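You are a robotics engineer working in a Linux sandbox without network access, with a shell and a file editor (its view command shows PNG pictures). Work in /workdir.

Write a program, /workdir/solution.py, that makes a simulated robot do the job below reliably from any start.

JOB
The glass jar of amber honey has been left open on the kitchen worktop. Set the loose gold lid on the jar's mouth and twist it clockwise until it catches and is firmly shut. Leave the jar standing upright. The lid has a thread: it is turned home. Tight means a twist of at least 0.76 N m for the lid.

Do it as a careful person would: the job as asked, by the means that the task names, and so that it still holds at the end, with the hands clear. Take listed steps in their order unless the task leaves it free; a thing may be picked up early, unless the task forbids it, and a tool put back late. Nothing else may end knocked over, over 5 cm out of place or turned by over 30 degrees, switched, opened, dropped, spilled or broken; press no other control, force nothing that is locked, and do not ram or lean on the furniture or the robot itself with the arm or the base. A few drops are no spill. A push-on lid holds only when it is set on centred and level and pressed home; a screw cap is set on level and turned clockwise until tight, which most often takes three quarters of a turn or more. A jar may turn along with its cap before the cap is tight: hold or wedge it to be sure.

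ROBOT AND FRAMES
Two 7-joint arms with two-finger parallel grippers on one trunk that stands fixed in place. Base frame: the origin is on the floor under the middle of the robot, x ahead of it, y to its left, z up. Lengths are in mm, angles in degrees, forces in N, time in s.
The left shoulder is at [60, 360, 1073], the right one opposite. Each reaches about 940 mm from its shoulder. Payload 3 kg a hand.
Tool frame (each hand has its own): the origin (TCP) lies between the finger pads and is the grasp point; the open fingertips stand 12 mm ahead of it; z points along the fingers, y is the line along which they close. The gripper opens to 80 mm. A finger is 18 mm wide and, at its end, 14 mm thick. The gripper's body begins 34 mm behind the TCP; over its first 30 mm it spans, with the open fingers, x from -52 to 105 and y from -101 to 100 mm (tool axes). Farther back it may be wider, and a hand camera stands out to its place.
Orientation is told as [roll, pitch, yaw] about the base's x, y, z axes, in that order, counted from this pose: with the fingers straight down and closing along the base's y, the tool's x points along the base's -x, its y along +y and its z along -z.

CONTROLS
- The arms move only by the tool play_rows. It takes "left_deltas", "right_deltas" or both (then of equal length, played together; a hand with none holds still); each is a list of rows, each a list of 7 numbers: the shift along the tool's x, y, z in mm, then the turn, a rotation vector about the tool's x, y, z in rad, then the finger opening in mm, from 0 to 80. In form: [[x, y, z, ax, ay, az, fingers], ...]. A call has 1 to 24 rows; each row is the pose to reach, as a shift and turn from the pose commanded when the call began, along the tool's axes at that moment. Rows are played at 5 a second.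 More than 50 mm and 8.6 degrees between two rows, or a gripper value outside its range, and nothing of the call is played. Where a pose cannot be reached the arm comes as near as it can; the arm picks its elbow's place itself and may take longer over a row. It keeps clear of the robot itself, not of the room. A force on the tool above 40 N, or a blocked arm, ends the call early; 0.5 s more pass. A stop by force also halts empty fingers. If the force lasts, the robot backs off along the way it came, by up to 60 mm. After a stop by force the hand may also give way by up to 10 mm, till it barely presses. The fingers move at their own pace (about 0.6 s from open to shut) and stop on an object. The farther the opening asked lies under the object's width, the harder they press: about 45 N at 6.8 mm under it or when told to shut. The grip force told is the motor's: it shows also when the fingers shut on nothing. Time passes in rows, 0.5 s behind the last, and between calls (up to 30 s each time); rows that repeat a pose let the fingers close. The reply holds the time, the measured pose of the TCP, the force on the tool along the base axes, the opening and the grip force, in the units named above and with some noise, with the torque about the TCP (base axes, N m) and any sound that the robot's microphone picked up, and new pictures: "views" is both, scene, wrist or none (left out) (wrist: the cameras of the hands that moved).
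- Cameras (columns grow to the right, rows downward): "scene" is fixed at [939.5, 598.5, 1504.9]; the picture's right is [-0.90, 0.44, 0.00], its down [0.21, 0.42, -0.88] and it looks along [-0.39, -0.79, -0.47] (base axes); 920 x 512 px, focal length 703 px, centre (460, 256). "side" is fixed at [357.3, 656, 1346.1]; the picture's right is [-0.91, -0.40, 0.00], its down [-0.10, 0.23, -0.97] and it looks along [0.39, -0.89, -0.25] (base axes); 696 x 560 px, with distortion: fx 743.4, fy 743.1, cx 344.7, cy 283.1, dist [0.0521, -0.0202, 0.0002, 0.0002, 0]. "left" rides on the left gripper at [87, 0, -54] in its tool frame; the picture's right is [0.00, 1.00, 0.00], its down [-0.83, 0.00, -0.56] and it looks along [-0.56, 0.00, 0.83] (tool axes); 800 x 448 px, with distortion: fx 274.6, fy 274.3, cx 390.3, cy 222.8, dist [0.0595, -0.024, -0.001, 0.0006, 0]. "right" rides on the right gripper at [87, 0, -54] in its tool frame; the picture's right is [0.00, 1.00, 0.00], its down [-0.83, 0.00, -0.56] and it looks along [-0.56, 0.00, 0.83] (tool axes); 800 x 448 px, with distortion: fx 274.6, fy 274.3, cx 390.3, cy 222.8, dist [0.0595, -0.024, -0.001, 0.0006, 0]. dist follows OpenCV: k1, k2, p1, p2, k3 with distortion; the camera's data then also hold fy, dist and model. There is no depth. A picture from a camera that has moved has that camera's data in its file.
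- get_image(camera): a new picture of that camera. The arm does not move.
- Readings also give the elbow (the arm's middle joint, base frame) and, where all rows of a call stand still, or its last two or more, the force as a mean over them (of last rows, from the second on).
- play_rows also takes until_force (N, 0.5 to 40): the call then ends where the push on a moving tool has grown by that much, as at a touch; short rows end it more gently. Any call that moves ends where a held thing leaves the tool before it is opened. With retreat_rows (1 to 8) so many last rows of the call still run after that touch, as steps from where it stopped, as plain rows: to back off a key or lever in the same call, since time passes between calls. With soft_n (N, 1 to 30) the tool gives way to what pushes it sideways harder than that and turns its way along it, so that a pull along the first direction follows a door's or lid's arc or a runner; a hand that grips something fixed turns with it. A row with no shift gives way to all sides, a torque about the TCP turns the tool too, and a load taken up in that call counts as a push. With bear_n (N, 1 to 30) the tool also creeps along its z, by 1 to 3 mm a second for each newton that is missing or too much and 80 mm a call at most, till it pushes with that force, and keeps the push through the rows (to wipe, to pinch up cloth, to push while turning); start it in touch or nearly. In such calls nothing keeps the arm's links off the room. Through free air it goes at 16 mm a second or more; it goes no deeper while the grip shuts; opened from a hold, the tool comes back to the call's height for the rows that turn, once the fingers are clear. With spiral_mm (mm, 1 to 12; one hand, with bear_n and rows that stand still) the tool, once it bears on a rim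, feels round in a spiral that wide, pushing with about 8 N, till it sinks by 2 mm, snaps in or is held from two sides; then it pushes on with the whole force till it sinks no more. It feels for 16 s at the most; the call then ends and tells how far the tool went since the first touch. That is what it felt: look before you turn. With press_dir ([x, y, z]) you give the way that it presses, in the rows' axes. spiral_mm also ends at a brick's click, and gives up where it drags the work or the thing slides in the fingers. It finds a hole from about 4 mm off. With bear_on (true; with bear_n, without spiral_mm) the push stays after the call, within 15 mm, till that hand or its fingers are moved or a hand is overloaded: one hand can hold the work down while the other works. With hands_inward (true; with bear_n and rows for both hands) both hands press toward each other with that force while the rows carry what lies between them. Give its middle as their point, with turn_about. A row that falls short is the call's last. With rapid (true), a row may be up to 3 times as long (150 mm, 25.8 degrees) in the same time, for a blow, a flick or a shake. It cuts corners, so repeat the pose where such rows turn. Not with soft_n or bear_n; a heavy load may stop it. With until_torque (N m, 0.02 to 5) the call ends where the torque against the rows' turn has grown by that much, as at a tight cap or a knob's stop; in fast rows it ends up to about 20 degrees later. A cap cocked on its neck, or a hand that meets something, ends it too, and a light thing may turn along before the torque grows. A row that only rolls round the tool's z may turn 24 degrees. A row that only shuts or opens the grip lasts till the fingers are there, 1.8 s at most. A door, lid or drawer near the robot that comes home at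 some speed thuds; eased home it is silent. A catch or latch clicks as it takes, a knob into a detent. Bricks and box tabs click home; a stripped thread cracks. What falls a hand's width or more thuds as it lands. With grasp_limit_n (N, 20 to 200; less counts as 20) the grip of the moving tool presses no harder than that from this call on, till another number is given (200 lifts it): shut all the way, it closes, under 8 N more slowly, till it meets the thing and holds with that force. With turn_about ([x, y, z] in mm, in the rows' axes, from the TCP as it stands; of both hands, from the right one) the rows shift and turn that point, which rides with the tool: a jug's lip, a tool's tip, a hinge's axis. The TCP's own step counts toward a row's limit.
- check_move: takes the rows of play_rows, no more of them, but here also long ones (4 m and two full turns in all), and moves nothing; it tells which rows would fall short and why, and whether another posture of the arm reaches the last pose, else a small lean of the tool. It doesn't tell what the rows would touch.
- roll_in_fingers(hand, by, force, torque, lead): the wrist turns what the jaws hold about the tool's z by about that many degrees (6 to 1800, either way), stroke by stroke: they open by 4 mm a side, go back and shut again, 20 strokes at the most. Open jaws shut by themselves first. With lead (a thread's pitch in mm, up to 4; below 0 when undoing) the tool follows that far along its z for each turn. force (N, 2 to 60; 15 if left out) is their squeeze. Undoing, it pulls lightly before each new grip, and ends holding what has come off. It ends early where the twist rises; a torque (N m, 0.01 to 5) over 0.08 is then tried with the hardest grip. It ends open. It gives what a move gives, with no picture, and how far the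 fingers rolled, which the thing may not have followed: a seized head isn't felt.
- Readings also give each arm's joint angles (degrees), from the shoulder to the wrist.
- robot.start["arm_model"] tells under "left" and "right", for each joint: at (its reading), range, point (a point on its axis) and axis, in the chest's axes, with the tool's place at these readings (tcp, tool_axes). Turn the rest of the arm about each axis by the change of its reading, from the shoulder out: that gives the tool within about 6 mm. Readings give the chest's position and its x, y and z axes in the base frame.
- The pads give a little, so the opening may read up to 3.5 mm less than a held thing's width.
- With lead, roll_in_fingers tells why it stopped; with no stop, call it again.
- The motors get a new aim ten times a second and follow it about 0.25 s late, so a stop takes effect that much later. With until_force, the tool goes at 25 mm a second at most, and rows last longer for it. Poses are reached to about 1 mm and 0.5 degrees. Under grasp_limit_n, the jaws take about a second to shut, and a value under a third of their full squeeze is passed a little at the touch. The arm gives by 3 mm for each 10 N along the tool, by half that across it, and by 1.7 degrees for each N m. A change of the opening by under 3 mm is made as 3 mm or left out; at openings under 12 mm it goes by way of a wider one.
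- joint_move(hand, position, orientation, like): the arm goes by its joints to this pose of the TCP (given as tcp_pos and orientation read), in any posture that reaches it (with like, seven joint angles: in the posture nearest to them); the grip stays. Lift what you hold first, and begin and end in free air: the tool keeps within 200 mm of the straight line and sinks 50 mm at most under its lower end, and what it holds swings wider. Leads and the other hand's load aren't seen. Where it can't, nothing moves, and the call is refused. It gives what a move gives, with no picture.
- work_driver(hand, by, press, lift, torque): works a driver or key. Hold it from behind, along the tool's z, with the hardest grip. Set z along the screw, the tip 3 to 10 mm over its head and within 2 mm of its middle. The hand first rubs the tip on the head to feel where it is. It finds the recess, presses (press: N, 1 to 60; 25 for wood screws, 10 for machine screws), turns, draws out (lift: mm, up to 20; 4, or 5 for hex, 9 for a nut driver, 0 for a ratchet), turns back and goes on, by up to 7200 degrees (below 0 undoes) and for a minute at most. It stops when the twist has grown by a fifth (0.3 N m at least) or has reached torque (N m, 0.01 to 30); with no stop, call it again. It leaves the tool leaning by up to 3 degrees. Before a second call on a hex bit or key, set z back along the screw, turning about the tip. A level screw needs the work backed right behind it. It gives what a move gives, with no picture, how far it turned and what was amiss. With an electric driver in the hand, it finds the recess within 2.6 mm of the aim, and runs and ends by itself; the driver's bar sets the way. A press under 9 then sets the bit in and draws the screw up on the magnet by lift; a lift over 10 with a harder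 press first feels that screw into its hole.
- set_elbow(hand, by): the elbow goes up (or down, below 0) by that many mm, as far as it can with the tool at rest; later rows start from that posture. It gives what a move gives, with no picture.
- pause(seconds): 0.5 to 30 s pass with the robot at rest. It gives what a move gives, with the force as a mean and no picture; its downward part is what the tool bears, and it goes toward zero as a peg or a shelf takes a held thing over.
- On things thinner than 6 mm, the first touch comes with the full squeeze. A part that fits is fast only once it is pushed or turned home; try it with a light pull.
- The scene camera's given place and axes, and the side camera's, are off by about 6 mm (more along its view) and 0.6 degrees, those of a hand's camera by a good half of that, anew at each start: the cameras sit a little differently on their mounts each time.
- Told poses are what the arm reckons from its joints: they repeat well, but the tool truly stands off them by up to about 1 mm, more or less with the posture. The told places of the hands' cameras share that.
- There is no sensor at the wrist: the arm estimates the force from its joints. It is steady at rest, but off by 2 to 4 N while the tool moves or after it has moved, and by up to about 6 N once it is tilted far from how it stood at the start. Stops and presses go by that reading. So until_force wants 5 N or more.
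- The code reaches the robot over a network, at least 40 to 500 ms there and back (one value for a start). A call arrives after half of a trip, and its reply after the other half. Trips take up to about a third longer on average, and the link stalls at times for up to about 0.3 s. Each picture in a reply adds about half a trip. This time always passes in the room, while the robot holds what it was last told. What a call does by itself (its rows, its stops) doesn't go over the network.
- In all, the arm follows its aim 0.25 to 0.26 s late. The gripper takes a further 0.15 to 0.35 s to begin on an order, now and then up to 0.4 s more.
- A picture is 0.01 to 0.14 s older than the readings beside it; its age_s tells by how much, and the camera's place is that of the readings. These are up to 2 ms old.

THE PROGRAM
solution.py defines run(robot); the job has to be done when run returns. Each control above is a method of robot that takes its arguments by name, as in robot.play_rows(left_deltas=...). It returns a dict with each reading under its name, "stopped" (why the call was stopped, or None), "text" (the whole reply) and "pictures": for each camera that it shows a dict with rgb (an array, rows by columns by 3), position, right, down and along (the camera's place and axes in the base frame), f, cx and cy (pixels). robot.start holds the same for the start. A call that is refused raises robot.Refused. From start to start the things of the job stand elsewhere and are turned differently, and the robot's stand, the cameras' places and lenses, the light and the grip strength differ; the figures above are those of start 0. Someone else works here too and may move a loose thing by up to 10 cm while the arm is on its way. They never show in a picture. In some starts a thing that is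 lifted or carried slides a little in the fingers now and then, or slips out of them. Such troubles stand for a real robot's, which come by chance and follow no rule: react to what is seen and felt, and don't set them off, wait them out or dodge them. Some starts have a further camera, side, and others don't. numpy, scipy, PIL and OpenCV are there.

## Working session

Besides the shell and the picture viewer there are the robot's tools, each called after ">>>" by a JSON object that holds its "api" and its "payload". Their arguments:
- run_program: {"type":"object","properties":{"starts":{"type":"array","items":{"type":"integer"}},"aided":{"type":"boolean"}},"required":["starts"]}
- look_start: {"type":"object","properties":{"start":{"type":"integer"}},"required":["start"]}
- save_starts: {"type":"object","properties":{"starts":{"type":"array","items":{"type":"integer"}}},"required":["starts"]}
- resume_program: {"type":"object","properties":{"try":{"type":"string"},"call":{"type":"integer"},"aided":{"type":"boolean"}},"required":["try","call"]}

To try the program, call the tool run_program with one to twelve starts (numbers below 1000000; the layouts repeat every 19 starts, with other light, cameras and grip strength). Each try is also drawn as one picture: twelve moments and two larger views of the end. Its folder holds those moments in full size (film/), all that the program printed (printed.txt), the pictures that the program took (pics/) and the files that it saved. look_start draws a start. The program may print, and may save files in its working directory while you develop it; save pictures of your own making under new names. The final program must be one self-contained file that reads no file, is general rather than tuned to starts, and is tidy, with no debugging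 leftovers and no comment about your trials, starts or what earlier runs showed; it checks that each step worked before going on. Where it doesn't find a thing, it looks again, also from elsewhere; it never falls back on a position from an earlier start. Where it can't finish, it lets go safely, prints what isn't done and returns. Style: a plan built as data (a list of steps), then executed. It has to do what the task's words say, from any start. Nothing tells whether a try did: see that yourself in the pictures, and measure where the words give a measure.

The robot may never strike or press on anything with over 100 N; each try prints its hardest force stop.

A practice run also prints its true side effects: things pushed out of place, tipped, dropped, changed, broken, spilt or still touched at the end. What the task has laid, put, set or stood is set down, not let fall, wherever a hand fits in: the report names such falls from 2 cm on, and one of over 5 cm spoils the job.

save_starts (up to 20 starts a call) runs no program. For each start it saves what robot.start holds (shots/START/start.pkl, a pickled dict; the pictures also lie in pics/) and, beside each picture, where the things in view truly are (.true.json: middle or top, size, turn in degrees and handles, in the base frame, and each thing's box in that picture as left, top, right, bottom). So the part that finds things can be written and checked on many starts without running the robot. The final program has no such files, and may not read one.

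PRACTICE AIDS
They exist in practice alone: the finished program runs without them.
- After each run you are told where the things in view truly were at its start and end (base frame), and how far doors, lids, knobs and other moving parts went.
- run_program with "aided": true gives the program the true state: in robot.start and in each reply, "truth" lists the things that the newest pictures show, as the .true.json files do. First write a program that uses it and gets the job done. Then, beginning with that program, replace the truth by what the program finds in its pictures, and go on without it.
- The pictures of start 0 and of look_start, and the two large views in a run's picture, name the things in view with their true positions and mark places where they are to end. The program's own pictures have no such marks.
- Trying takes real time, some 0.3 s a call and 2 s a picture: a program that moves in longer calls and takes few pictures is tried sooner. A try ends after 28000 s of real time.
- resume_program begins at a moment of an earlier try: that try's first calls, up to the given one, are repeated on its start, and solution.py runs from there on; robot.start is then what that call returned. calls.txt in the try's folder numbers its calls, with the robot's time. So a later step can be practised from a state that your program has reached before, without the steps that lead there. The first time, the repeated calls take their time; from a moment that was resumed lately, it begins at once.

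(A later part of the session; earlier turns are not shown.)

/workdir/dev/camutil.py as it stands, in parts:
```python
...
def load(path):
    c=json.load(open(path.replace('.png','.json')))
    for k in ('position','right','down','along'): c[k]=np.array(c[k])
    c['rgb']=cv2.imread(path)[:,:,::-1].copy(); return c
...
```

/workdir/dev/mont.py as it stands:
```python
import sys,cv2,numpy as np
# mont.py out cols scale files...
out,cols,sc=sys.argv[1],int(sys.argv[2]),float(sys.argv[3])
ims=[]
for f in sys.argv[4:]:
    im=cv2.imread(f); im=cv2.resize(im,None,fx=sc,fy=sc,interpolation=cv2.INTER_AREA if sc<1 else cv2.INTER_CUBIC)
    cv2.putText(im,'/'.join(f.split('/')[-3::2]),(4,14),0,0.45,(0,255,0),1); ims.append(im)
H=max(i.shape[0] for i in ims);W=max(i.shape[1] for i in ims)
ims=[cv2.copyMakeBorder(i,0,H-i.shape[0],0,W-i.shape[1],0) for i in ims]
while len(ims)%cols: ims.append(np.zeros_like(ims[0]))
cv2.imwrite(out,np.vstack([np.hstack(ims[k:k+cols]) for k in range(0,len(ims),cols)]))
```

```bash
cd /workdir; cat dev/p_fit.py dev/p_robot0.py dev/kin.py dev/devutil.py; cat dev/e6.py
```

```text
# Shapes: circles (radius, height over the thing's foot) whose hull is fitted, and the View map that shows it.
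Shape = namedtuple("Shape", "rings tint")
LID = Shape([(29.7, 0.0), (29.7, 12.0), (28.0, 14.0)], "gold")
JAR = Shape([(31.0, 4.0), (33.0, 8.0), (33.0, 59.0)], "amber")
RIM = Shape([(27.5, 94.5), (26.5, 96.0)], "dark")


def outline(view, shape, foot, axes=np.eye(3), count=120):
    """Points on a shape's silhouette, and the directions that lead out of it across the line of sight."""
    angle = np.linspace(0, 2 * np.pi, 72, endpoint=False)
    points = foot + np.concatenate([np.c_[r * np.cos(angle), r * np.sin(angle), np.full(72, h)]
                                    for r, h in shape.rings]) @ axes.T
    sight = unit(points.mean(0) - view.place)
    across = np.linalg.svd(sight[None])[2][1:]
    flat = (points - view.place) @ across.T / ((points - view.place) @ sight)[:, None]
    corners = cv2.convexHull((1e3 * flat).astype(np.float32), returnPoints=False).ravel()
    corners = np.r_[corners, corners[0]]
    run = np.r_[0, np.cumsum(np.linalg.norm(np.diff(flat[corners], axis=0), axis=1))]
    marks = np.linspace(0, run[-1], count, endpoint=False)
    edge = np.stack([np.interp(marks, run, points[corners, k]) for k in range(3)], 1)
    out = unit(np.cross(np.roll(edge, -1, 0) - np.roll(edge, 1, 0), edge - view.place))
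    return edge, out * np.sign(np.sum(out * (edge - edge.mean(0))))


def contrast(view, shape, edge, out, gap):
    """How much more of the shape's tint lies just inside these edge points than just outside."""
    inner, outer = view.project(edge - gap * out), view.project(edge + gap * out)
    tint = view.tint[shape.tint]
    return (sample(tint, inner) - sample(tint, outer)) * (inner[..., 0] >= 0) * (outer[..., 0] >= 0)


def fit(views, shape, foot, moves=LEVEL, span=12.0):
    """Fit a shape's outline. `moves` lists the shifts and turns (6-vectors) that it is free to make.

    Returns its foot, its axes and the share of the outline that lies on a clear edge, view by view.
    """
    axes = np.eye(3)
    for stride in (span / 6, span / 24):
        steps = np.array(list(itertools.product(*[range(-6, 7) if stride > span / 7 else range(-4, 5)] * 2)))
        shifts = np.c_[steps * stride, np.zeros(len(steps))]
        total = 0
        for view in views:
            edge, out = outline(view, shape, foot)
            gap = max(stride, 2 * view.grain_size(foot))
            total = total + contrast(view, shape, edge + shifts[:, None], out, gap).sum(1)
        foot = foot + shifts[np.argmax(total)]
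    for reach in (3.0, 2.0, 1.2, 0.8, 0.8):
        slopes, offsets, weights = [], [], []
        for view in views:
            edge, out = outline(view, shape, foot, axes)
            pixel = view.grain_size(foot)
            along = np.linspace(-1, 1, 41) * max(reach, 2.5 * pixel)
            profile = contrast(view, shape, edge + along[:, None, None] * out, out, 1.5 * pixel)
            profile = ndimage.gaussian_filter(profile, (1.0, 0.6), mode=("nearest", "wrap"))
            best = profile.argmax(0)
            offsets.append(along[best])
            weights.append(np.clip(profile.max(0) / 0.12 - 0.4, 0, 1) * (best > 0) * (best < 40)
                           / (1 + (3 * along[best] / along[-1]) ** 2) ** 2)
            slopes.append(np.c_[out, np.cross(edge - foot, out)] @ moves.T)
        slope, offset, weight = map(np.concatenate, (slopes, offsets, weights))
        step = np.linalg.solve(slope.T @ (slope * weight[:, None]) + 0.05 * np.eye(len(moves)),
                               slope.T @ (offset * weight)) @ moves
        foot, axes = foot + step[:3], turn(step[3:]) @ axes
    return foot, axes, np.array([np.mean(w > 0.3) for w in weights])


def search(views, shape, z, region):
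    """Foot of the best match for a shape that stands on the map cells `region`, and how sure that is."""
    height = shape.rings[-1][1] - 3
    cells = plane(z + height, 2)
    votes = sum(sample(view.tint[shape.tint], view.project(cells)) for view in views) / len(views)
    votes = cv2.GaussianBlur(votes, (0, 0), 4) * region[::2, ::2]
    peaks = np.argwhere((votes == ndimage.maximum_filter(votes, 11)) & (votes > 0.04))
    best, sure = None, 0.0
    for i, j in sorted(peaks, key=lambda peak: -votes[tuple(peak)])[:5]:
        foot, _, shares = fit(views, shape, cells[i, j] - height * UP, span=36)
        share = np.sort(shares)[len(shares) // 2:].mean()
        if share > sure:
            best, sure = foot, share
    return best, sure


def between(start, end, step=40.0, angle=8.0):
    """Poses from just after start up to end, along a straight line."""
    (p0, r0), (p1, r1) = start, end
    spin = cv2.Rodrigues(r0.T @ r1)[0].ravel()
    n = int(np.ceil(max(1, np.linalg.norm(p1 - p0) / step, np.degrees(np.linalg.norm(spin)) / angle)))
    return [(p0 + (p1 - p0) * k / n, r0 @ turn(spin * k / n)) for k in range(1, n + 1)]


def through(start, waypoints, step=40.0, angle=8.0):
    return [pose for a, b in zip([start] + waypoints, waypoints) for pose in between(a, b, step, angle)]


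class Hands:
    def __init__(self, robot):
        self.robot, self.state = robot, dict(robot.start)
        self.opening = {"left": 80.0, "right": 80.0}

    def pose(self, hand):
        axes = Rotation.from_euler("xyz", self.state[hand + "_orientation"], degrees=True).as_matrix()
        return np.array(self.state[hand + "_tcp_pos"], float), axes @ FINGERS_DOWN

    def play(self, paths, views="none", **options):
        count = max(map(len, paths.values()))
        for first in range(0, count, 24):
            rows = {}
            for hand, path in paths.items():
                place, axes = self.pose(hand)
                part = [path[min(k, len(path) - 1)] for k in range(first, min(first + 24, count))]
                rows[hand + "_deltas"] = [[*(axes.T @ (p - place)).tolist(), *cv2.Rodrigues(axes.T @ r)[0].ravel().tolist(),
                                           self.opening[hand]] for p, r in part]
            reply = self.robot.play_rows(**rows, views=views if first + 24 >= count else "none", **options)
            self.state.update(reply)
            if reply["stopped"]:
                print(reply['stopped'])
                break
        return reply
class Kin:
    def __init__(s, start, h):
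        m = start['arm_model'][h]; C = np.array(start['chest axes'], float).T; c = np.array(start['chest position'], float)
        s.q0 = np.radians(m['at']); s.lim = np.radians(m['range'])
        s.pt = np.array(m['point']) @ C.T + c; s.ax = np.array(m['axis']) @ C.T; s.ax /= np.linalg.norm(s.ax, axis=1)[:, None]
        s.tcp = C @ np.array(m['tcp']) + c; s.Q = C @ np.array(m['tool_axes']).T
    def fk(s, q):
        R = np.eye(3); t = np.zeros(3); P = []; A = []
        for i in range(7):
            p = R @ s.pt[i] + t; a = R @ s.ax[i]; P.append(p); A.append(a)
            M = cv2.Rodrigues(a * (q[i] - s.q0[i]))[0]
            R = M @ R; t = M @ (t - p) + p
        return R @ s.tcp + t, R @ s.Q, np.array(P), np.array(A)
    def ik(s, p, Q, q, n=60, margin=np.radians(3)):
        q = np.array(q, float)
        for _ in range(n):
            x, R, P, A = s.fk(q)
            e = np.r_[(p - x) / 300, cv2.Rodrigues(Q @ R.T)[0].ravel()]
            if np.linalg.norm(e) < 1e-3: return q
            J = np.vstack([np.cross(A, x - P).T / 300, A.T])
            dq = J.T @ np.linalg.solve(J @ J.T + 1e-3 * np.eye(6), e)
            q = np.clip(q + dq * min(1, 0.4 / abs(dq).max()), s.lim[:, 0] + margin, s.lim[:, 1] - margin)
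        return None
def side(az, pitch):
    "fingers toward azimuth az, camera up, pitched down"
    return tool(az - 180, -(90 - pitch))
import json,glob,pickle,time,os,sys
np.set_printoptions(precision=2, suppress=True, linewidth=200)
def loadpic(path):
    c=json.load(open(path.replace('.png','.json')))
    for k in ('position','right','down','along'): c[k]=np.array(c[k])
    c['rgb']=cv2.imread(path)[:,:,::-1].copy(); return c
def wrist_files(run):
    return [f for f in sorted(glob.glob(f'/workdir/runs/{run}/pics/*.png')) if f.endswith(('left.png','right.png'))]
def hand_of(f): return 'left' if f.endswith('left.png') else 'right'
def true_things(start):
    T={}
    for f in glob.glob(f'/workdir/shots/{start%19}/pics/*.true.json'):
        for t in json.load(open(f))['things']:
            if t['name']=='honey jar': T['jar']=np.array(t['centre'])
            if t['name']=='lid' and 50<t['size'][0]<70: T['lid']=np.array(t['centre'])
    return T
def white_of(v,z=910):
    px=v.project(plane(z,5)[20:70,15:75]); s=sample(v.log,px)[px[...,0]>=0]
    s=s[abs(s[:,1]-s[:,2]-0.15)<0.15]
    return np.median(s-s.mean(1,keepdims=True),0).astype(np.float32)
def draw(v,shape,foot,axes=np.eye(3),size=300,im=None):
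    e,o=outline(v,shape,foot,axes); px=v.project(e); px=px[px[:,0]>=0]
    if not len(px): return np.zeros((size,size,3),np.uint8)
    c=(px.max(0)+px.min(0))/2; s=size/(np.ptp(px,axis=0).max()*1.5+10)
    M=np.array([[s,0,size/2-s*c[0]],[0,s,size/2-s*c[1]]])
    im=cv2.warpAffine(v.picture['rgb'][:,:,::-1],M,(size,size),flags=cv2.INTER_CUBIC)
    for p in px[::2]*s+M[:,2]: cv2.circle(im,tuple(np.round(p).astype(int)),1,(0,255,0),-1)
    return im
def tile(ims,cols):
    ims=list(ims)
    while len(ims)%cols: ims.append(np.zeros_like(ims[0]))
    return np.vstack([np.hstack(ims[k:k+cols]) for k in range(0,len(ims),cols)])
def run(robot):
    H = Hands(robot); zero = np.zeros(6)
    def go(way):
        paths = {h: through(H.pose(h), w) + [w[-1]] for h, w in way.items()}
        r = H.play(paths, views='wrist')
        for h in way: print(r['time_s'], h, np.round(H.pose(h)[0] - way[h][-1][0], 1), r[h + '_joint angles'], r[h + '_elbow'])
        return [View(h, r['pictures'][h], zero) for h in way]
    S = {'left': 1, 'right': -1}
    V = go({h: [(np.array([500., s * 170, 1250]), attitude(0, 10))] for h, s in S.items()})
    z, n = rough_height(*V); z, m, _ = calibrate(V, z, {h: zero for h in S}); e = front_edge(bare_worktop(V, z)); print(z, e)
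    go({h: [(np.array([min(e + 150, 740), s * 200, z + 310]), attitude(-s * 85, 0))] for h, s in S.items()})
    go({h: [(np.array([min(e + 250, 810), s * 150, z + 300]), attitude(-s * 180 - s * 15, -35))] for h, s in S.items()})
    go({h: [(np.array([min(e + 120, 720), s * 200, z + 300]), attitude(-s * 90, 0)), (np.array([e + 80, s * 170, z + 270]), attitude(-s * 20, 25))] for h, s in S.items()})
```

```bash
cd /workdir; cat dev/lib0.py dev/e2.py dev/e3.py dev/e4.py dev/e5.py dev/t3.py dev/t6.py; nproc; free -g
```

```text
import numpy as np, cv2, time, pickle
from scipy.spatial.transform import Rotation as Rot
np.set_printoptions(precision=2, suppress=True, linewidth=200)
R0 = np.diag([-1., 1., -1.])
UP = np.array([0, 0, 1.])
def rot(axis, deg):
    a = np.asarray(axis, float); return Rot.from_rotvec(a / np.linalg.norm(a) * np.radians(deg)).as_matrix()
def from_rpy(o): return Rot.from_euler('xyz', o, degrees=True).as_matrix() @ R0
def to_rpy(R): return Rot.from_matrix(R @ R0).as_euler('xyz', degrees=True)
def tool(yaw=0, tilt=0):
    "yaw about vertical; tilt>0 swings the fingers away from the camera side"
    return rot(UP, yaw) @ rot([0, 1, 0], -tilt) @ R0
class Bot:
    def __init__(s, robot):
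        s.r = robot; s.last = robot.start
        s.grip = {h: 80. for h in ('left', 'right')}
        s.cmd = {h: s.pose(h) for h in ('left', 'right')}
    def pose(s, h): return np.array(s.last[h + '_tcp_pos'], float), from_rpy(s.last[h + '_orientation'])
    def take(s, rep):
        s.last = {**s.last, **rep}; return rep
    def rows(s, h, poses, grip=None):
        p0, Q0 = s.cmd[h]
        g = s.grip[h] if grip is None else grip
        return [[*map(float, Q0.T @ (p - p0)), *map(float, Rot.from_matrix(Q0.T @ Q).as_rotvec()), float(g)] for p, Q in poses]
    def line(s, h, p, Q, step=40, ang=8, start=None):
        p0, Q0 = start or s.cmd[h]
        p = p0 if p is None else np.array(p, float); Q = Q0 if Q is None else Q
        rv = Rot.from_matrix(Q0.T @ Q).as_rotvec()
        n = int(max(1, np.ceil(np.linalg.norm(p - p0) / step), np.ceil(np.degrees(np.linalg.norm(rv)) / ang)))
        return [(p0 + (p - p0) * k / n, Q0 @ Rot.from_rotvec(rv * k / n).as_matrix()) for k in range(1, n + 1)]
    def play(s, h, poses, grip=None, views='none', **kw):
        if grip is not None: s.grip[h] = grip
        while poses:
            part, poses = poses[:24], poses[24:]
            rep = s.take(s.r.play_rows(**{h + '_deltas': s.rows(h, part)}, views=views if not poses else 'none', **kw))
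            if rep['stopped'] or kw:
                s.cmd[h] = s.pose(h)
                if rep['stopped']: print('STOPPED', rep['stopped']); break
            else:
                s.cmd[h] = part[-1]
                e = np.linalg.norm(s.pose(h)[0] - part[-1][0])
                if e > 4: print('SHORT', h, e, rep['text'][-400:]); s.cmd[h] = s.pose(h)
        return rep
    def move(s, h, p=None, Q=None, step=40, ang=8, **kw): return s.play(h, s.line(h, p, Q, step, ang), **kw)
    def fingers(s, h, g, **kw): return s.play(h, [s.cmd[h]], grip=g, **kw)
    def jmove(s, h, p, Q, like=None):
        kw = {} if like is None else dict(like=[float(v) for v in like])
        rep = s.take(s.r.joint_move(hand=h, position=[float(v) for v in p], orientation=[float(v) for v in to_rpy(Q)], **kw))
        s.cmd[h] = s.pose(h); return rep
    def pic(s, c): return s.take(s.r.get_image(camera=c))['pictures'][c]
    def show(s, h, tag=''):
        L = s.last
        print(tag, 't', L['time_s'], h, L[h + '_tcp_pos'], L[h + '_orientation'], 'F', L[h + '_contact_force'], 'T', L[h + '_ft_torque'], 'w', L[h + '_gripper_width'], L[h + '_finger_force'], 'q', L[h + '_joint angles'])
def truth(rep):
    out = {}
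    for t in rep.get('truth', []):
        if t['name'] == 'honey jar': out['jar'] = t
        if t['name'] == 'lid' and 50 < t['size'][0] < 70: out['lid'] = t
    return out
def extra(rep):
    keep = [l for l in rep['text'].split('\n') if not any(l.startswith(k) for k in ('time_s','left_','right_','chest','left joints','right joints'))]
    if keep: print('   TEXT', keep)
    print('      ', *[(k, t['centre'], t['yaw'], t['tilt']) for k, t in truth(rep).items()])
def extra(rep):
    keep = [l for l in rep['text'].split('\n') if not any(l.startswith(k) for k in ('time_s','left_','right_','chest','left joints','right joints'))]
    if keep: print('   TEXT', keep)
    for k, t in truth(rep).items(): print('   ', k, t['centre'], t['yaw'], t['tilt'], t['foot_top_z'])
def run(robot):
    b = Bot(robot)
    T = truth(robot.start); jar = np.array(T['jar']['centre']); lid = np.array(T['lid']['centre'])
    AZ = 85; Qh = side(AZ, 8); z = Qh[:, 2]
    hold = np.array([jar[0], jar[1], 910 + 50.]) - 5 * z
    b.move('right', hold - 70 * z + [0, 0, 200], Qh); b.show('right')
    b.move('right', hold - 70 * z, Qh); b.show('right'); b.pic('right')
    b.move('right', hold, Qh, step=15); b.show('right')
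    r = b.fingers('right', 0, views='both'); b.show('right', 'held'); extra(r)
    Ql = tool(AZ - 180 + 45, 22)
    b.move('left', [lid[0], lid[1], 1100], Ql)
    b.move('left', [lid[0], lid[1], 960], Ql, views='wrist')
    b.move('left', [lid[0], lid[1], 926], Ql, step=10); b.show('left')
    r = b.fingers('left', 0, views='wrist'); b.show('left', 'lid'); extra(r)
    b.move('left', [lid[0], lid[1], 1050], Ql)
    r = b.move('left', [jar[0], jar[1], 1040], Ql, views='both'); b.show('left', 'above'); extra(r); b.pic('right')
    r = b.move('left', [jar[0], jar[1], 1016], Ql, views='both'); b.show('left', 'above'); extra(r); b.pic('right')
    rows = b.rows('left', [(np.array([jar[0], jar[1], 1001.]), tool(AZ - 180 + a, 22)) for a in range(45, -90, -8)])
    print(robot.check_move(left_deltas=rows)['text'])
    r = b.move('left', [jar[0], jar[1], 990], Ql, step=3, until_force=6, views='both'); b.show('left', 'touch'); extra(r)
    for s in range(7):
        p = b.pose('left')[0]
        for a in range(45, -45, -30):
            poses = b.line('left', b.cmd['left'][0], tool(AZ - 180 + a - 30, 22))
            Q = b.cmd['left'][1]
            r = b.play('left', poses, bear_n=8, press_dir=[float(v) for v in Q.T @ -UP], until_torque=1.0, views='wrist'); b.show('left', f'turn {s} {a}'); extra(r)
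            print('    right', r['right_contact_force'], r['right_ft_torque'])
            if r['stopped']: break
        stop = r['stopped']
        r = b.fingers('left', 76, views='both'); extra(r)
        if stop: break
        b.move('left', None, Ql)
        r = b.fingers('left', 0); b.show('left', 'regrip')
    r = b.move('left', b.pose('left')[0] + [0, 40, 80], views='both'); extra(r); b.pic('right')
    b.fingers('right', 80)
    r = b.move('right', hold - 70 * z, views='both'); extra(r)
def run(robot):
    b = Bot(robot); b.grip = {'left': 0, 'right': 0}
    p, Q = b.pose('left'); p = p - [0, 0, 2.5]; b.cmd['left'] = (p, Q)
    for a in [4, 8] + list(range(10, 50, 2)):
        r = b.play('left', [(p, rot(UP, -a) @ Q)] * 3, views='wrist')
        print(a, 'yaw', r['left_orientation'][2], 'F', r['left_contact_force'], 'T', r['left_ft_torque'], '| R', r['right_contact_force'], r['right_ft_torque'], r['left_gripper_width'], r['right_gripper_width']); extra(r)
    for k in range(3):
        r = robot.pause(seconds=1); print('T', r['left_ft_torque'], r['right_ft_torque'])
    r = b.fingers('left', 76); print('T', r['left_ft_torque'], r['right_ft_torque'])
    r = robot.pause(seconds=1); print('T', r['left_ft_torque'], r['right_ft_torque'])
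def run(robot):
    b = Bot(robot); b.grip = {'left': 0, 'right': 0}
    p, Q = b.pose('left')
    for d in [(0,0),(1,0),(-1,0),(0,1),(0,-1),(2,0),(-2,0),(0,2),(0,-2),(3,0),(-3,0),(0,3),(0,-3),(4.5,0),(0,4.5),(0,-4.5),(-6,0)]:
        c = np.array([626 + d[0], -100 + d[1], 1026.])
        b.move('left', c, Q)
        r = b.move('left', c - [0, 0, 20], Q, step=3, until_force=5, views='wrist')
        print(d, r['left_tcp_pos'], r['left_contact_force'], r['left_gripper_width']); extra(r)
        b.move('left', c, Q, step=5)
def run(robot):
    b = Bot(robot); b.grip = {'left': 0, 'right': 0}
    p, Q = b.pose('left')
    for d in [(2,0),(-2,0),(0,2),(0,-2),(3,0),(-2,-2),(0,3),(0,-4),(4,0)]:
        c = np.array([626 + d[0], -100 + d[1], 1026.])
        b.move('left', c, Q)
        r = b.move('left', c - [0, 0, 3], Q, views='wrist'); t0 = r['time_s']; extra(r)
        r = b.play('left', [b.cmd['left']] * 3, bear_n=8, spiral_mm=5, press_dir=[float(v) for v in Q.T @ -UP], views='wrist')
        print(d, round(r['time_s'] - t0), r['left_tcp_pos'], r['left_contact_force'], r['left_gripper_width']); extra(r)
        b.move('left', [*b.pose('left')[0][:2], 1026], Q, step=3)
for f in ('p_head.py','p_view.py','devutil.py'): exec(open(f).read())
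out=[]
for run in ('007_start3','007_start14','007_start0'):
    V=[View(hand_of(f),loadpic(f),np.zeros(6)) for f in wrist_files(run)]
    t=time.time()
    z,m,res=calibrate(V,905,{h:np.zeros(6) for h in ('left','right')})
    seen=bare_worktop(V,z)
    print(run,len(V),round(z,2),m,len(res),res.std().round(2),front_edge(seen),time.time()-t)
    X,Y,Z=np.meshgrid(MAP_X[::4],MAP_Y[::4],np.arange(4,256,8.)+z,indexing='ij')
    P=np.stack([X,Y,Z],-1); full=np.ones(X.shape,bool)
    for v,s in zip(V,seen):
        hit=v.place[:2]+(P[...,:2]-v.place[:2])*((z-v.place[2])/(Z-v.place[2]))[...,None]
        idx=np.moveaxis((hit-[MAP_X[0],MAP_Y[0]])/CELL,-1,0)
        full&=~(ndimage.map_coordinates(s.astype(np.uint8),idx,order=0).astype(bool)&(Z<v.place[2]-20))
    hm=(full*(Z-z)).max(2)
    a=cv2.applyColorMap(cv2.resize(hm.astype(np.uint8),(460,460),interpolation=cv2.INTER_NEAREST),cv2.COLORMAP_JET)[::-1,::-1]
    b=cv2.cvtColor((np.sum(seen,0)*25).astype(np.uint8),cv2.COLOR_GRAY2BGR)[::-1,::-1]
    c=[sample(V[k].picture['rgb'],V[k].project(plane(z)))[::-1,::-1,::-1]*(0.5+0.5*seen[k][::-1,::-1,None]) for k in (6,7)]
    out.append(np.hstack([a,b]+c).astype(np.uint8))
cv2.imwrite('a.png',np.vstack(out))
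for f in ('p_head.py','p_view.py','p_fit.py','devutil.py'): exec(open(f).read())
ims=[]
for run,st in (('007_start3',3),('007_start14',14),('007_start0',0)):
    V=[View(hand_of(f),loadpic(f),np.zeros(6)) for f in wrist_files(run)]
    z,m=calibrate(V,905); T=true_things(st)
    seen=bare_worktop(V,z); region=ndimage.binary_dilation(np.sum(seen,0)>=4,iterations=25)
    for v in V: v.set_white(white_of(v))
    print(np.array([white_of(v) for v in V]).T)
    for name,shape in (('lid',LID),('jar',JAR)):
        t=time.time(); foot,sure=search(V,shape,z,region)
        print(run,name,foot[:2]-T[name][:2],sure.round(2),time.time()-t)
        S=[search([v],shape,z,region) for v in V]
        print('   ',*[(None if f is None else (f[:2]-T[name][:2]).round(1).tolist(),round(float(s),2)) for f,s in S])
        if name=='jar': ims+=[draw(v,shape,foot,size=190) for v in V]
cv2.imwrite('a.png',tile(ims,10))
2
               total        used        free      shared  buff/cache   available
Mem:               3           0           3           0           0           3
Swap:              0           0           0
```

View /workdir/runs/003_start18/film.png

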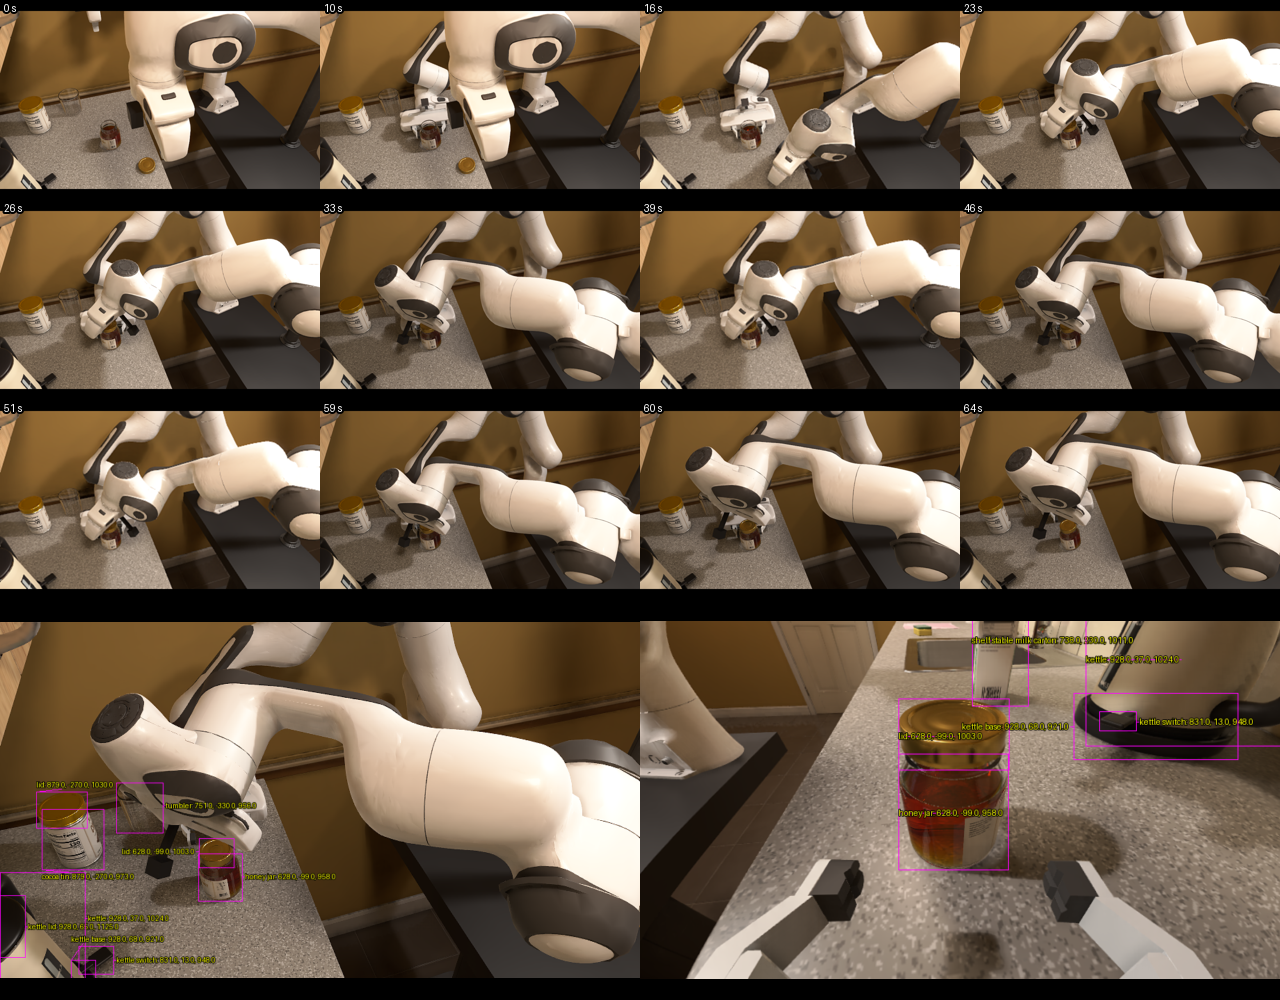

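```bash
cd /workdir; cat > dev/lay.py <<'E'
import json,glob,pickle,numpy as np
for s in range(19):
    T={}
    for f in glob.glob(f'/workdir/shots/{s}/pics/*.true.json'):
        for t in json.load(open(f))['things']:
            n=t['name']
            if n=='lid': n='lid%d'%round(t['size'][0]) if 'size' in t else 'lid?'
            T[n]=t
    st=pickle.load(open(f'/workdir/shots/{s}/start.pkl','rb'))
    f=lambda n:(np.round(T[n]['centre'][:2]).astype(int).tolist() if n in T else None)
    c=[n for n in T if 'carton' in n]
    print(s,'jar',f('honey jar'),'lid',f('lid60') or f('lid59'),'carton',f(c[0]) if c else None,'kettle',f('kettle lid'),'tumb',f('tumbler'),'tin',f('cocoa tin'),[ (n,f(n)) for n in T if n not in('honey jar','tumbler','cocoa tin','lid60') and 'kettle' not in n and 'carton' not in n and 'lid' not in n], np.round(st['left_tcp_pos']),np.round(st['right_tcp_pos']))
E
python3 dev/lay.py; cat runs/003_start18/printed.txt | head -60
```

```text
0 jar [755, -74] lid [822, 40] carton [888, 230] kettle None tumb None tin None [] [ 646.  261. 1218.] [ 584. -327. 1281.]
1 jar [726, -59] lid [730, 106] carton [838, 230] kettle [1029, 65] tumb None tin None [] [ 652.  221. 1223.] [ 461. -151. 1273.]
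2 jar [799, -131] lid [730, 71] carton [838, 180] kettle None tumb None tin None [] [ 599.  169. 1255.] [ 538. -331. 1207.]
3 jar [803, 113] lid [680, 140] carton [788, 230] kettle None tumb None tin None [] [ 498.  344. 1275.] [ 520. -156. 1219.]
4 jar [806, 76] lid [688, 40] carton [838, 230] kettle None tumb None tin None [] [ 612.  267. 1269.] [ 599. -255. 1264.]
5 jar [600, -65] lid [499, 40] carton [738, 230] kettle [928, 65] tumb [719, -330] tin [847, -270] [('wall cupboard light button', [833, 400])] [ 598.  273. 1277.] [ 517. -224. 1224.]
6 jar [823, 55] lid [730, -2] carton [838, 230] kettle None tumb None tin None [] [ 544.  299. 1221.] [ 565. -256. 1187.]
7 jar [705, -181] lid [768, 40] carton [838, 230] kettle None tumb None tin None [] [ 593.  122. 1263.] [ 546. -369. 1211.]
8 jar [791, 65] lid [570, 40] carton [788, 230] kettle None tumb [790, -330] tin None [] [ 458.  286. 1259.] [ 515. -186. 1244.]
9 jar [798, -79] lid [662, 40] carton [888, 230] kettle None tumb None tin None [] [ 614.  237. 1188.] [ 540. -214. 1210.]
10 jar [757, -52] lid [786, 40] carton [838, 230] kettle None tumb None tin None [] [ 561.  168. 1287.] [ 612. -237. 1194.]
11 jar [835, -115] lid [730, 125] carton [838, 180] kettle None tumb None tin None [] [ 568.  278. 1202.] [ 490. -274. 1235.]
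12 jar [843, -86] lid [849, 40] carton [888, 230] kettle None tumb None tin None [] [ 598.  256. 1207.] [ 560. -342. 1214.]
13 jar [748, -163] lid [680, 90] carton [788, 230] kettle [979, 65] tumb None tin None [] [ 573.  114. 1225.] [ 447. -294. 1274.]
14 jar [755, -7] lid [571, 40] carton [738, 230] kettle [928, 65] tumb [791, -330] tin None [] [ 626.  247. 1226.] [ 472. -228. 1187.]
15 jar [881, -119] lid [730, 86] carton [838, 230] kettle None tumb None tin None [('wall cupboard light button', [933, 400])] [ 576.  167. 1269.] [ 580. -278. 1257.]
16 jar [851, -103] lid [730, 143] carton [838, 230] kettle None tumb None tin None [] [ 590.  274. 1216.] [ 570. -196. 1232.]
17 jar [801, -155] lid [861, 40] carton [888, 230] kettle None tumb None tin None [] [ 534.  168. 1201.] [ 493. -260. 1224.]
18 jar [626, -100] lid [531, 40] carton [738, 230] kettle [928, 65] tumb [751, -330] tin [879, -270] [('wall cupboard light button', [833, 400])] [ 544.  205. 1254.] [ 602. -306. 1292.]
 t 3.7 right [619.3, -174.2, 1169.8] [-2.0, 82.0, -96.9] F [2.9, -1.4, -1.4] T [-0.04, -0.16, 0.4] w 79.9 0.0 q [-1.2, 3.3, 0.6, 119.5, 85.5, 82.1, 58.1]
 t 5.6 right [619.0, -173.9, 970.6] [0.5, 82.2, -94.6] F [2.3, -1.7, -1.7] T [0.08, -0.03, 0.51] w 79.9 0.1 q [-1.7, 22.8, 1.3, 121.4, 88.8, 80.6, 36.1]
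 t 7.9 right [625.8, -104.9, 960.9] [-0.4, 82.1, -95.5] F [0.9, -1.6, -2.8] T [0.18, -0.1, 0.35] w 79.9 0.1 q [2.8, 25.4, 5.2, 118.8, 94.3, 74.4, 35.9]
held t 9.8 right [625.8, -105.1, 960.9] [-0.3, 82.0, -95.4] F [1.0, -1.6, -3.2] T [0.23, -0.11, 0.33] w 68.7 43.3 q [2.8, 25.4, 5.2, 118.9, 94.3, 74.4, 35.9]
    jar [626.0, -100.0, 958.0] 106.0 0 [910.0, 1006.0]
    lid [531.0, 40.0, 917.0] 90.0 0 [910.0, 924.0]
 t 15.8 left [531.0, 39.7, 925.7] [-0.2, -22.0, -49.9] F [0.7, 1.7, 1.7] T [-0.26, 0.17, -0.22] w 79.9 0.2 q [22.5, 10.8, 12.6, 136.8, 17.3, 12.0, -31.7]
lid t 17.8 left [531.1, 39.7, 926.0] [-0.2, -22.0, -49.9] F [0.9, 1.2, 1.7] T [-0.22, 0.18, -0.2] w 58.5 43.3 q [22.5, 10.8, 12.6, 136.8, 17.3, 12.0, -31.7]
    jar [626.0, -100.0, 958.0] 106.0 0 [910.0, 1006.0]
    lid [531.0, 40.0, 917.0] 90.0 0 [910.0, 924.0]
above t 21.4 left [625.9, -100.6, 1040.4] [0.1, -22.0, -50.0] F [-0.5, -0.7, 1.3] T [-0.12, 0.03, 0.01] w 58.5 43.3 q [28.3, 23.8, 11.6, 98.0, -0.5, 37.0, -11.5]
    jar [626.0, -100.0, 958.0] 106.0 0 [910.0, 1006.0]
    lid [626.0, -100.0, 1032.0] 90.0 0 [1025.0, 1039.0]
above t 23.3 left [626.0, -100.7, 1016.2] [0.1, -22.1, -50.0] F [0.5, 0.3, 0.2] T [-0.08, -0.01, -0.11] w 58.5 43.0 q [28.4, 25.4, 11.5, 99.4, -0.8, 34.0, -11.6]
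    jar [626.0, -100.0, 958.0] 106.0 0 [910.0, 1006.0]
    lid [627.0, -100.0, 1008.0] 90.0 0 [1001.0, 1015.0]
every row is in reach
STOPPED stopped in row 3 (left hand): the force on the tool changed by as much as was asked; the commanded pose now lies on the row's line, as far along as the tool got
touch t 25.8 left [625.8, -100.7, 1013.9] [0.1, -22.0, -50.0] F [-0.8, -1.5, 1.7] T [0.15, -0.02, -0.06] w 58.5 43.0 q [28.4, 25.5, 11.5, 99.5, -0.8, 33.8, -11.5]
   TEXT ["stopped in row 3 (left hand): the force on the tool changed by as much as was asked; the commanded pose now lies on the row's line, as far along as the tool got"]
    jar [626.0, -100.0, 958.0] 106.0 0 [910.0, 1006.0]
    lid [626.0, -100.0, 1005.0] 90.0 0 [998.0, 1013.0]
turn 0 45 t 27.7 left [625.6, -100.9, 1013.7] [0.1, -22.1, -80.1] F [-0.2, 2.9, 9.8] T [0.01, 0.35, -0.17] w 58.5 43.3 q [16.9, 29.1, 23.4, 94.6, 5.9, 42.2, -47.9]
    jar [626.0, -100.0, 958.0] 106.0 0 [910.0, 1006.0]
    lid [626.0, -100.0, 1005.0] 60.0 0 [998.0, 1012.0]
    right [3.7, -2.3, -2.6] [0.13, -0.1, 0.43]
turn 0 15 t 29.5 left [625.0, -100.8, 1013.6] [0.2, -22.3, -110.2] F [1.0, 0.1, 7.7] T [0.06, 0.24, -0.14] w 58.5 43.0 q [11.4, 35.8, 30.4, 84.1, 4.9, 57.7, -76.7]
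    jar [626.0, -100.0, 958.0] 106.0 0 [910.0, 1006.0]
    lid [626.0, -100.0, 1005.0] 30.0 0 [998.0, 1012.0]
    right [2.6, -1.5, -2.0] [-0.13, -0.21, 0.22]
turn 0 -15 t 31.3 left [625.1, -100.6, 1013.4] [-0.1, -22.1, -139.9] F [-1.6, 0.5, 5.7] T [-0.01, -0.05, 0.01] w 58.5 42.7 q [12.7, 45.5, 33.6, 67.2, -1.6, 77.2, -100.9]
    jar [626.0, -100.0, 958.0] 106.0 0 [910.0, 1006.0]
    lid [626.0, -100.0, 1005.0] 0.0 0 [997.0, 1012.0]
    right [3.7, 0.2, -3.5] [0.26, -0.04, 0.29]
    jar [626.0, -100.0, 958.0] 106.0 0 [910.0, 1006.0]
    lid [626.0, -100.0, 1004.0] 0.0 0 [997.0, 1011.0]
regrip t 38.8 left [625.7, -100.6, 1010.6] [0.0, -21.8, -50.0] F [-0.1, -0.9, 2.2] T [-0.07, 0.06, -0.13] w 57.8 43.4 q [27.6, 25.9, 12.4, 99.5, -1.5, 33.7, -11.2]
turn 1 45 t 40.4 left [625.3, -100.9, 1010.5] [0.0, -21.9, -79.7] F [0.2, -0.6, 7.9] T [0.05, 0.28, -0.24] w 57.8 42.6 q [16.3, 29.5, 24.2, 94.8, 4.9, 41.9, -46.9]
    jar [626.0, -100.0, 958.0] 106.0 0 [910.0, 1006.0]
    lid [626.0, -100.0, 1004.0] -30.0 0 [997.0, 1011.0]
    right [3.8, -0.9, -3.2] [0.22, -0.05, 0.33]
turn 1 15 t 42.3 left [625.0, -100.9, 1010.3] [0.2, -21.9, -110.1] F [-3.4, 0.4, 9.3] T [-0.06, -0.08, -0.11] w 57.8 42.6 q [10.9, 36.3, 31.2, 84.2, 3.8, 57.3, -76.0]
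    jar [626.0, -100.0, 958.0] 106.0 0 [910.0, 1006.0]
    lid [626.0, -100.0, 1004.0] -60.0 0 [997.0, 1011.0]
    right [5.1, -1.7, -2.3] [0.05, -0.04, 0.36]
turn 1 -15 t 44.1 left [624.8, -100.4, 1010.1] [0.1, -22.1, -140.0] F [-2.2, 0.3, 8.9] T [0.03, -0.16, -0.06] w 57.8 42.1 q [11.9, 45.7, 34.6, 68.0, -2.3, 76.5, -100.8]
    jar [626.0, -99.0, 958.0] 106.0 0 [910.0, 1006.0]
    lid [626.0, -99.0, 1004.0] -90.0 0 [996.0, 1011.0]
    right [4.8, -1.2, -1.8] [0.13, -0.08, 0.39]
    jar [626.0, -100.0, 958.0] 106.0 0 [910.0, 1006.0]
    lid [626.0, -100.0, 1003.0] -90.0 0 [996.0, 1010.0]
regrip t 51.3 left [625.8, -100.3, 1006.9] [-0.1, -21.6, -50.4] F [0.2, 0.9, 0.0] T [-0.27, 0.08, -0.15] w 58.5 42.8 q [26.8, 26.3, 13.2, 99.5, -1.9, 33.7, -11.4]
turn 2 45 t 52.9 left [625.5, -100.6, 1006.5] [-0.1, -21.7, -80.4] F [0.1, 1.7, 8.2] T [-0.13, 0.24, -0.12] w 58.5 42.8 q [15.4, 30.1, 25.2, 94.6, 4.2, 42.2, -47.2]
    jar [626.0, -100.0, 958.0] 106.0 0 [910.0, 1006.0]
    lid [626.0, -100.0, 1003.0] -121.0 0 [996.0, 1010.0]
    right [3.1, -1.2, -2.2] [0.05, -0.15, 0.47]
turn 2 15 t 54.7 left [625.3, -100.6, 1006.3] [-0.2, -21.8, -109.7] F [-1.5, 0.2, 6.8] T [-0.04, 0.03, -0.12] w 58.5 42.6 q [10.3, 36.8, 32.0, 84.3, 3.0, 57.2, -75.3]
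    jar [626.0, -100.0, 958.0] 106.0 0 [910.0, 1006.0]
    lid [626.0, -100.0, 1003.0] -150.0 0 [996.0, 1010.0]
    right [4.6, -2.4, -1.8] [0.11, -0.05, 0.51]
```

View /workdir/dev/a.png

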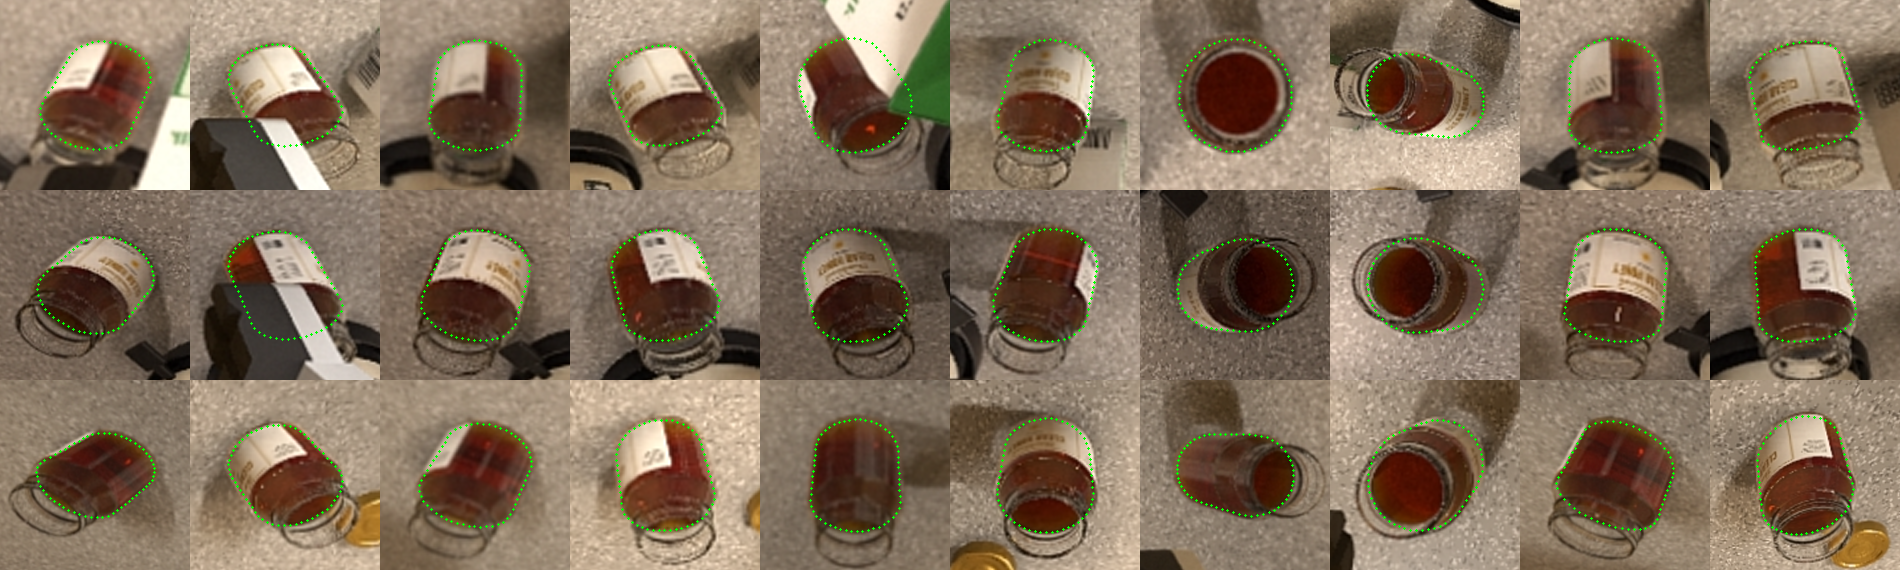

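```bash
cd /workdir; ls runs/003_start18/pics | grep png | head -40; ls runs/005_start18/pics | grep png | head; ls runs/002_start5/pics | grep png; cat runs/004_start18/printed.txt | cut -c1-190 | grep -v '^    ' | head -40; python3 -c "
import pickle;s=pickle.load(open('shots/0/start.pkl','rb'));print(s['arm_model']['left']['range'],s['arm_model']['right']['range']); print(s.keys())"
```

```text
000_left.png
000_right.png
000_scene.png
000_side.png
004_right.png
006_right.png
006_scene.png
008_left.png
011_left.png
013_left.png
013_scene.png
014_right.png
015_left.png
015_scene.png
016_right.png
018_left.png
018_scene.png
019_left.png
020_left.png
021_left.png
023_left.png
023_scene.png
027_left.png
028_left.png
029_left.png
031_left.png
031_scene.png
035_left.png
036_left.png
037_left.png
039_left.png
039_scene.png
040_left.png
040_scene.png
041_right.png
043_right.png
043_scene.png
015_left.png
015_scene.png
017_left.png
021_left.png
024_left.png
028_left.png
032_left.png
035_left.png
039_left.png
043_left.png
000_left.png
000_right.png
000_scene.png
000_side.png
003_left.png
006_left.png
008_left.png
012_left.png
017_left.png
018_left.png
018_scene.png
021_left.png
023_left.png
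026_left.png
028_left.png
4 yaw -113.6 F [-0.4, 0.2, 9.0] T [0.06, 0.09, 0.07] | R [4.4, -2.3, -2.1] [0.07, -0.05, 0.48] 58.5 68.7
8 yaw -117.1 F [-1.6, 0.9, 8.1] T [0.05, 0.16, 0.13] | R [5.0, -1.8, -1.9] [0.13, 0.01, 0.13] 58.5 68.7
10 yaw -119.1 F [-1.2, 0.4, 8.9] T [0.3, 0.09, 0.09] | R [5.7, -1.6, -2.0] [0.05, -0.07, 0.15] 58.5 68.7
12 yaw -121.1 F [-0.3, 1.2, 6.4] T [0.0, 0.06, 0.32] | R [5.7, -1.1, -2.4] [0.01, -0.12, 0.07] 58.5 68.7
14 yaw -122.8 F [-2.9, 2.9, 5.9] T [-0.01, 0.15, 0.39] | R [6.1, -1.0, -2.1] [0.25, 0.02, -0.08] 58.5 68.7
16 yaw -124.8 F [0.1, 0.0, 5.7] T [-0.02, 0.13, 0.53] | R [5.2, -0.3, -1.4] [0.04, -0.06, -0.13] 58.5 68.3
18 yaw -126.5 F [-2.4, 1.0, 6.6] T [0.12, 0.06, 0.67] | R [6.0, -0.8, -2.1] [0.22, 0.04, -0.24] 58.5 68.3
20 yaw -128.0 F [-1.9, 0.3, 5.5] T [-0.05, 0.01, 0.78] | R [5.3, -0.3, -2.2] [0.07, -0.07, -0.33] 58.5 68.3
22 yaw -130.0 F [-1.5, 1.4, 7.2] T [0.24, 0.29, 0.66] | R [5.9, -2.0, -1.2] [0.02, -0.03, -0.15] 58.8 68.3
24 yaw -131.8 F [-0.5, -0.2, 7.6] T [0.36, 0.27, 0.7] | R [6.3, -1.8, -1.8] [-0.02, -0.07, -0.25] 58.8 68.3
26 yaw -134.3 F [-2.4, 0.6, 6.9] T [0.16, -0.01, 0.81] | R [6.1, -2.1, -1.1] [0.03, -0.04, -0.3] 58.5 68.3
28 yaw -136.5 F [-1.1, 1.5, 7.1] T [0.14, 0.11, 0.72] | R [6.2, -2.2, -1.7] [0.17, 0.0, -0.13] 58.5 68.3
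30 yaw -138.4 F [-2.6, 2.5, 6.6] T [0.05, 0.05, 0.55] | R [7.2, -3.4, -1.7] [0.03, 0.08, -0.09] 58.5 68.3
32 yaw -140.8 F [-0.4, 2.1, 6.2] T [0.03, 0.1, 0.32] | R [6.9, -3.5, -1.8] [0.01, 0.03, 0.07] 58.1 68.3
34 yaw -142.6 F [-0.5, 3.1, 7.3] T [-0.08, -0.23, 0.5] | R [5.9, -3.7, -1.7] [0.01, -0.03, 0.06] 57.8 68.3
36 yaw -144.0 F [-1.5, 2.8, 8.4] T [-0.03, -0.18, 0.8] | R [5.3, -3.1, -1.6] [0.1, 0.02, -0.36] 57.8 68.3
38 yaw -145.6 F [-2.3, 4.2, 6.2] T [-0.14, -0.18, 0.99] | R [5.6, -2.9, -1.5] [0.05, 0.02, -0.37] 57.8 68.3
40 yaw -147.6 F [-1.7, 3.4, 6.2] T [-0.1, -0.07, 1.0] | R [5.2, -2.7, -1.1] [0.07, 0.01, -0.44] 57.8 68.3
42 yaw -150.1 F [0.7, 4.3, 6.7] T [0.0, 0.01, 0.86] | R [4.7, -3.2, -1.4] [0.14, -0.03, -0.45] 57.8 67.7
44 yaw -151.8 F [0.0, 2.8, 6.5] T [0.19, 0.14, 0.92] | R [4.5, -4.3, -1.3] [-0.18, -0.02, -0.65] 57.8 67.3
46 yaw -153.5 F [-1.6, 2.7, 5.9] T [0.08, -0.17, 1.09] | R [3.8, -3.8, -0.9] [0.0, -0.05, -0.76] 57.8 67.3
48 yaw -155.3 F [-0.4, 4.0, 4.8] T [0.04, 0.03, 1.14] | R [4.6, -3.8, -1.7] [0.12, 0.0, -0.8] 57.8 67.3
T [0.01, 0.0, 1.08] [0.19, 0.0, -0.73]
T [0.3, 0.07, 1.02] [-0.16, 0.0, -0.69]
T [0.08, 0.1, 0.97] [0.24, 0.03, -0.55]
T [0.11, 0.02, -0.06] [0.24, -0.04, 0.43]
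T [0.12, 0.04, -0.06] [0.22, -0.04, 0.41]
[[-164.0, 164.0], [-99.0, 99.0], [-164.0, 164.0], [6.0, 174.0], [-164.0, 164.0], [-33.0, 179.0], [-209.0, 119.0]] [[-164.0, 164.0], [-99.0, 99.0], [-164.0, 164.0], [6.0, 174.0], [-164.0, 164.0], [-33.0, 179.0], [-209.0, 119.0]]
dict_keys(['stopped', 'text', 'time_s', 'left_tcp_pos', 'left_orientation', 'left_contact_force', 'left_ft_torque', 'left_gripper_width', 'left_finger_force', 'left_joint angles', 'left_elbow', 'right_tcp_pos', 'right_orientation', 'right_contact_force', 'right_ft_torque', 'right_gripper_width', 'right_finger_force', 'right_joint angles', 'right_elbow', 'chest position', 'chest axes', 'pictures', 'arm_model'])
```

```bash
cd /workdir/dev; R=../runs/003_start18/pics; python3 mont.py b.png 2 1.0 $R/004_right.png $R/006_right.png $R/014_right.png $R/016_right.png $R/041_right.png $R/013_left.png $R/008_left.png $R/015_left.png
```

```text
(no output)
```

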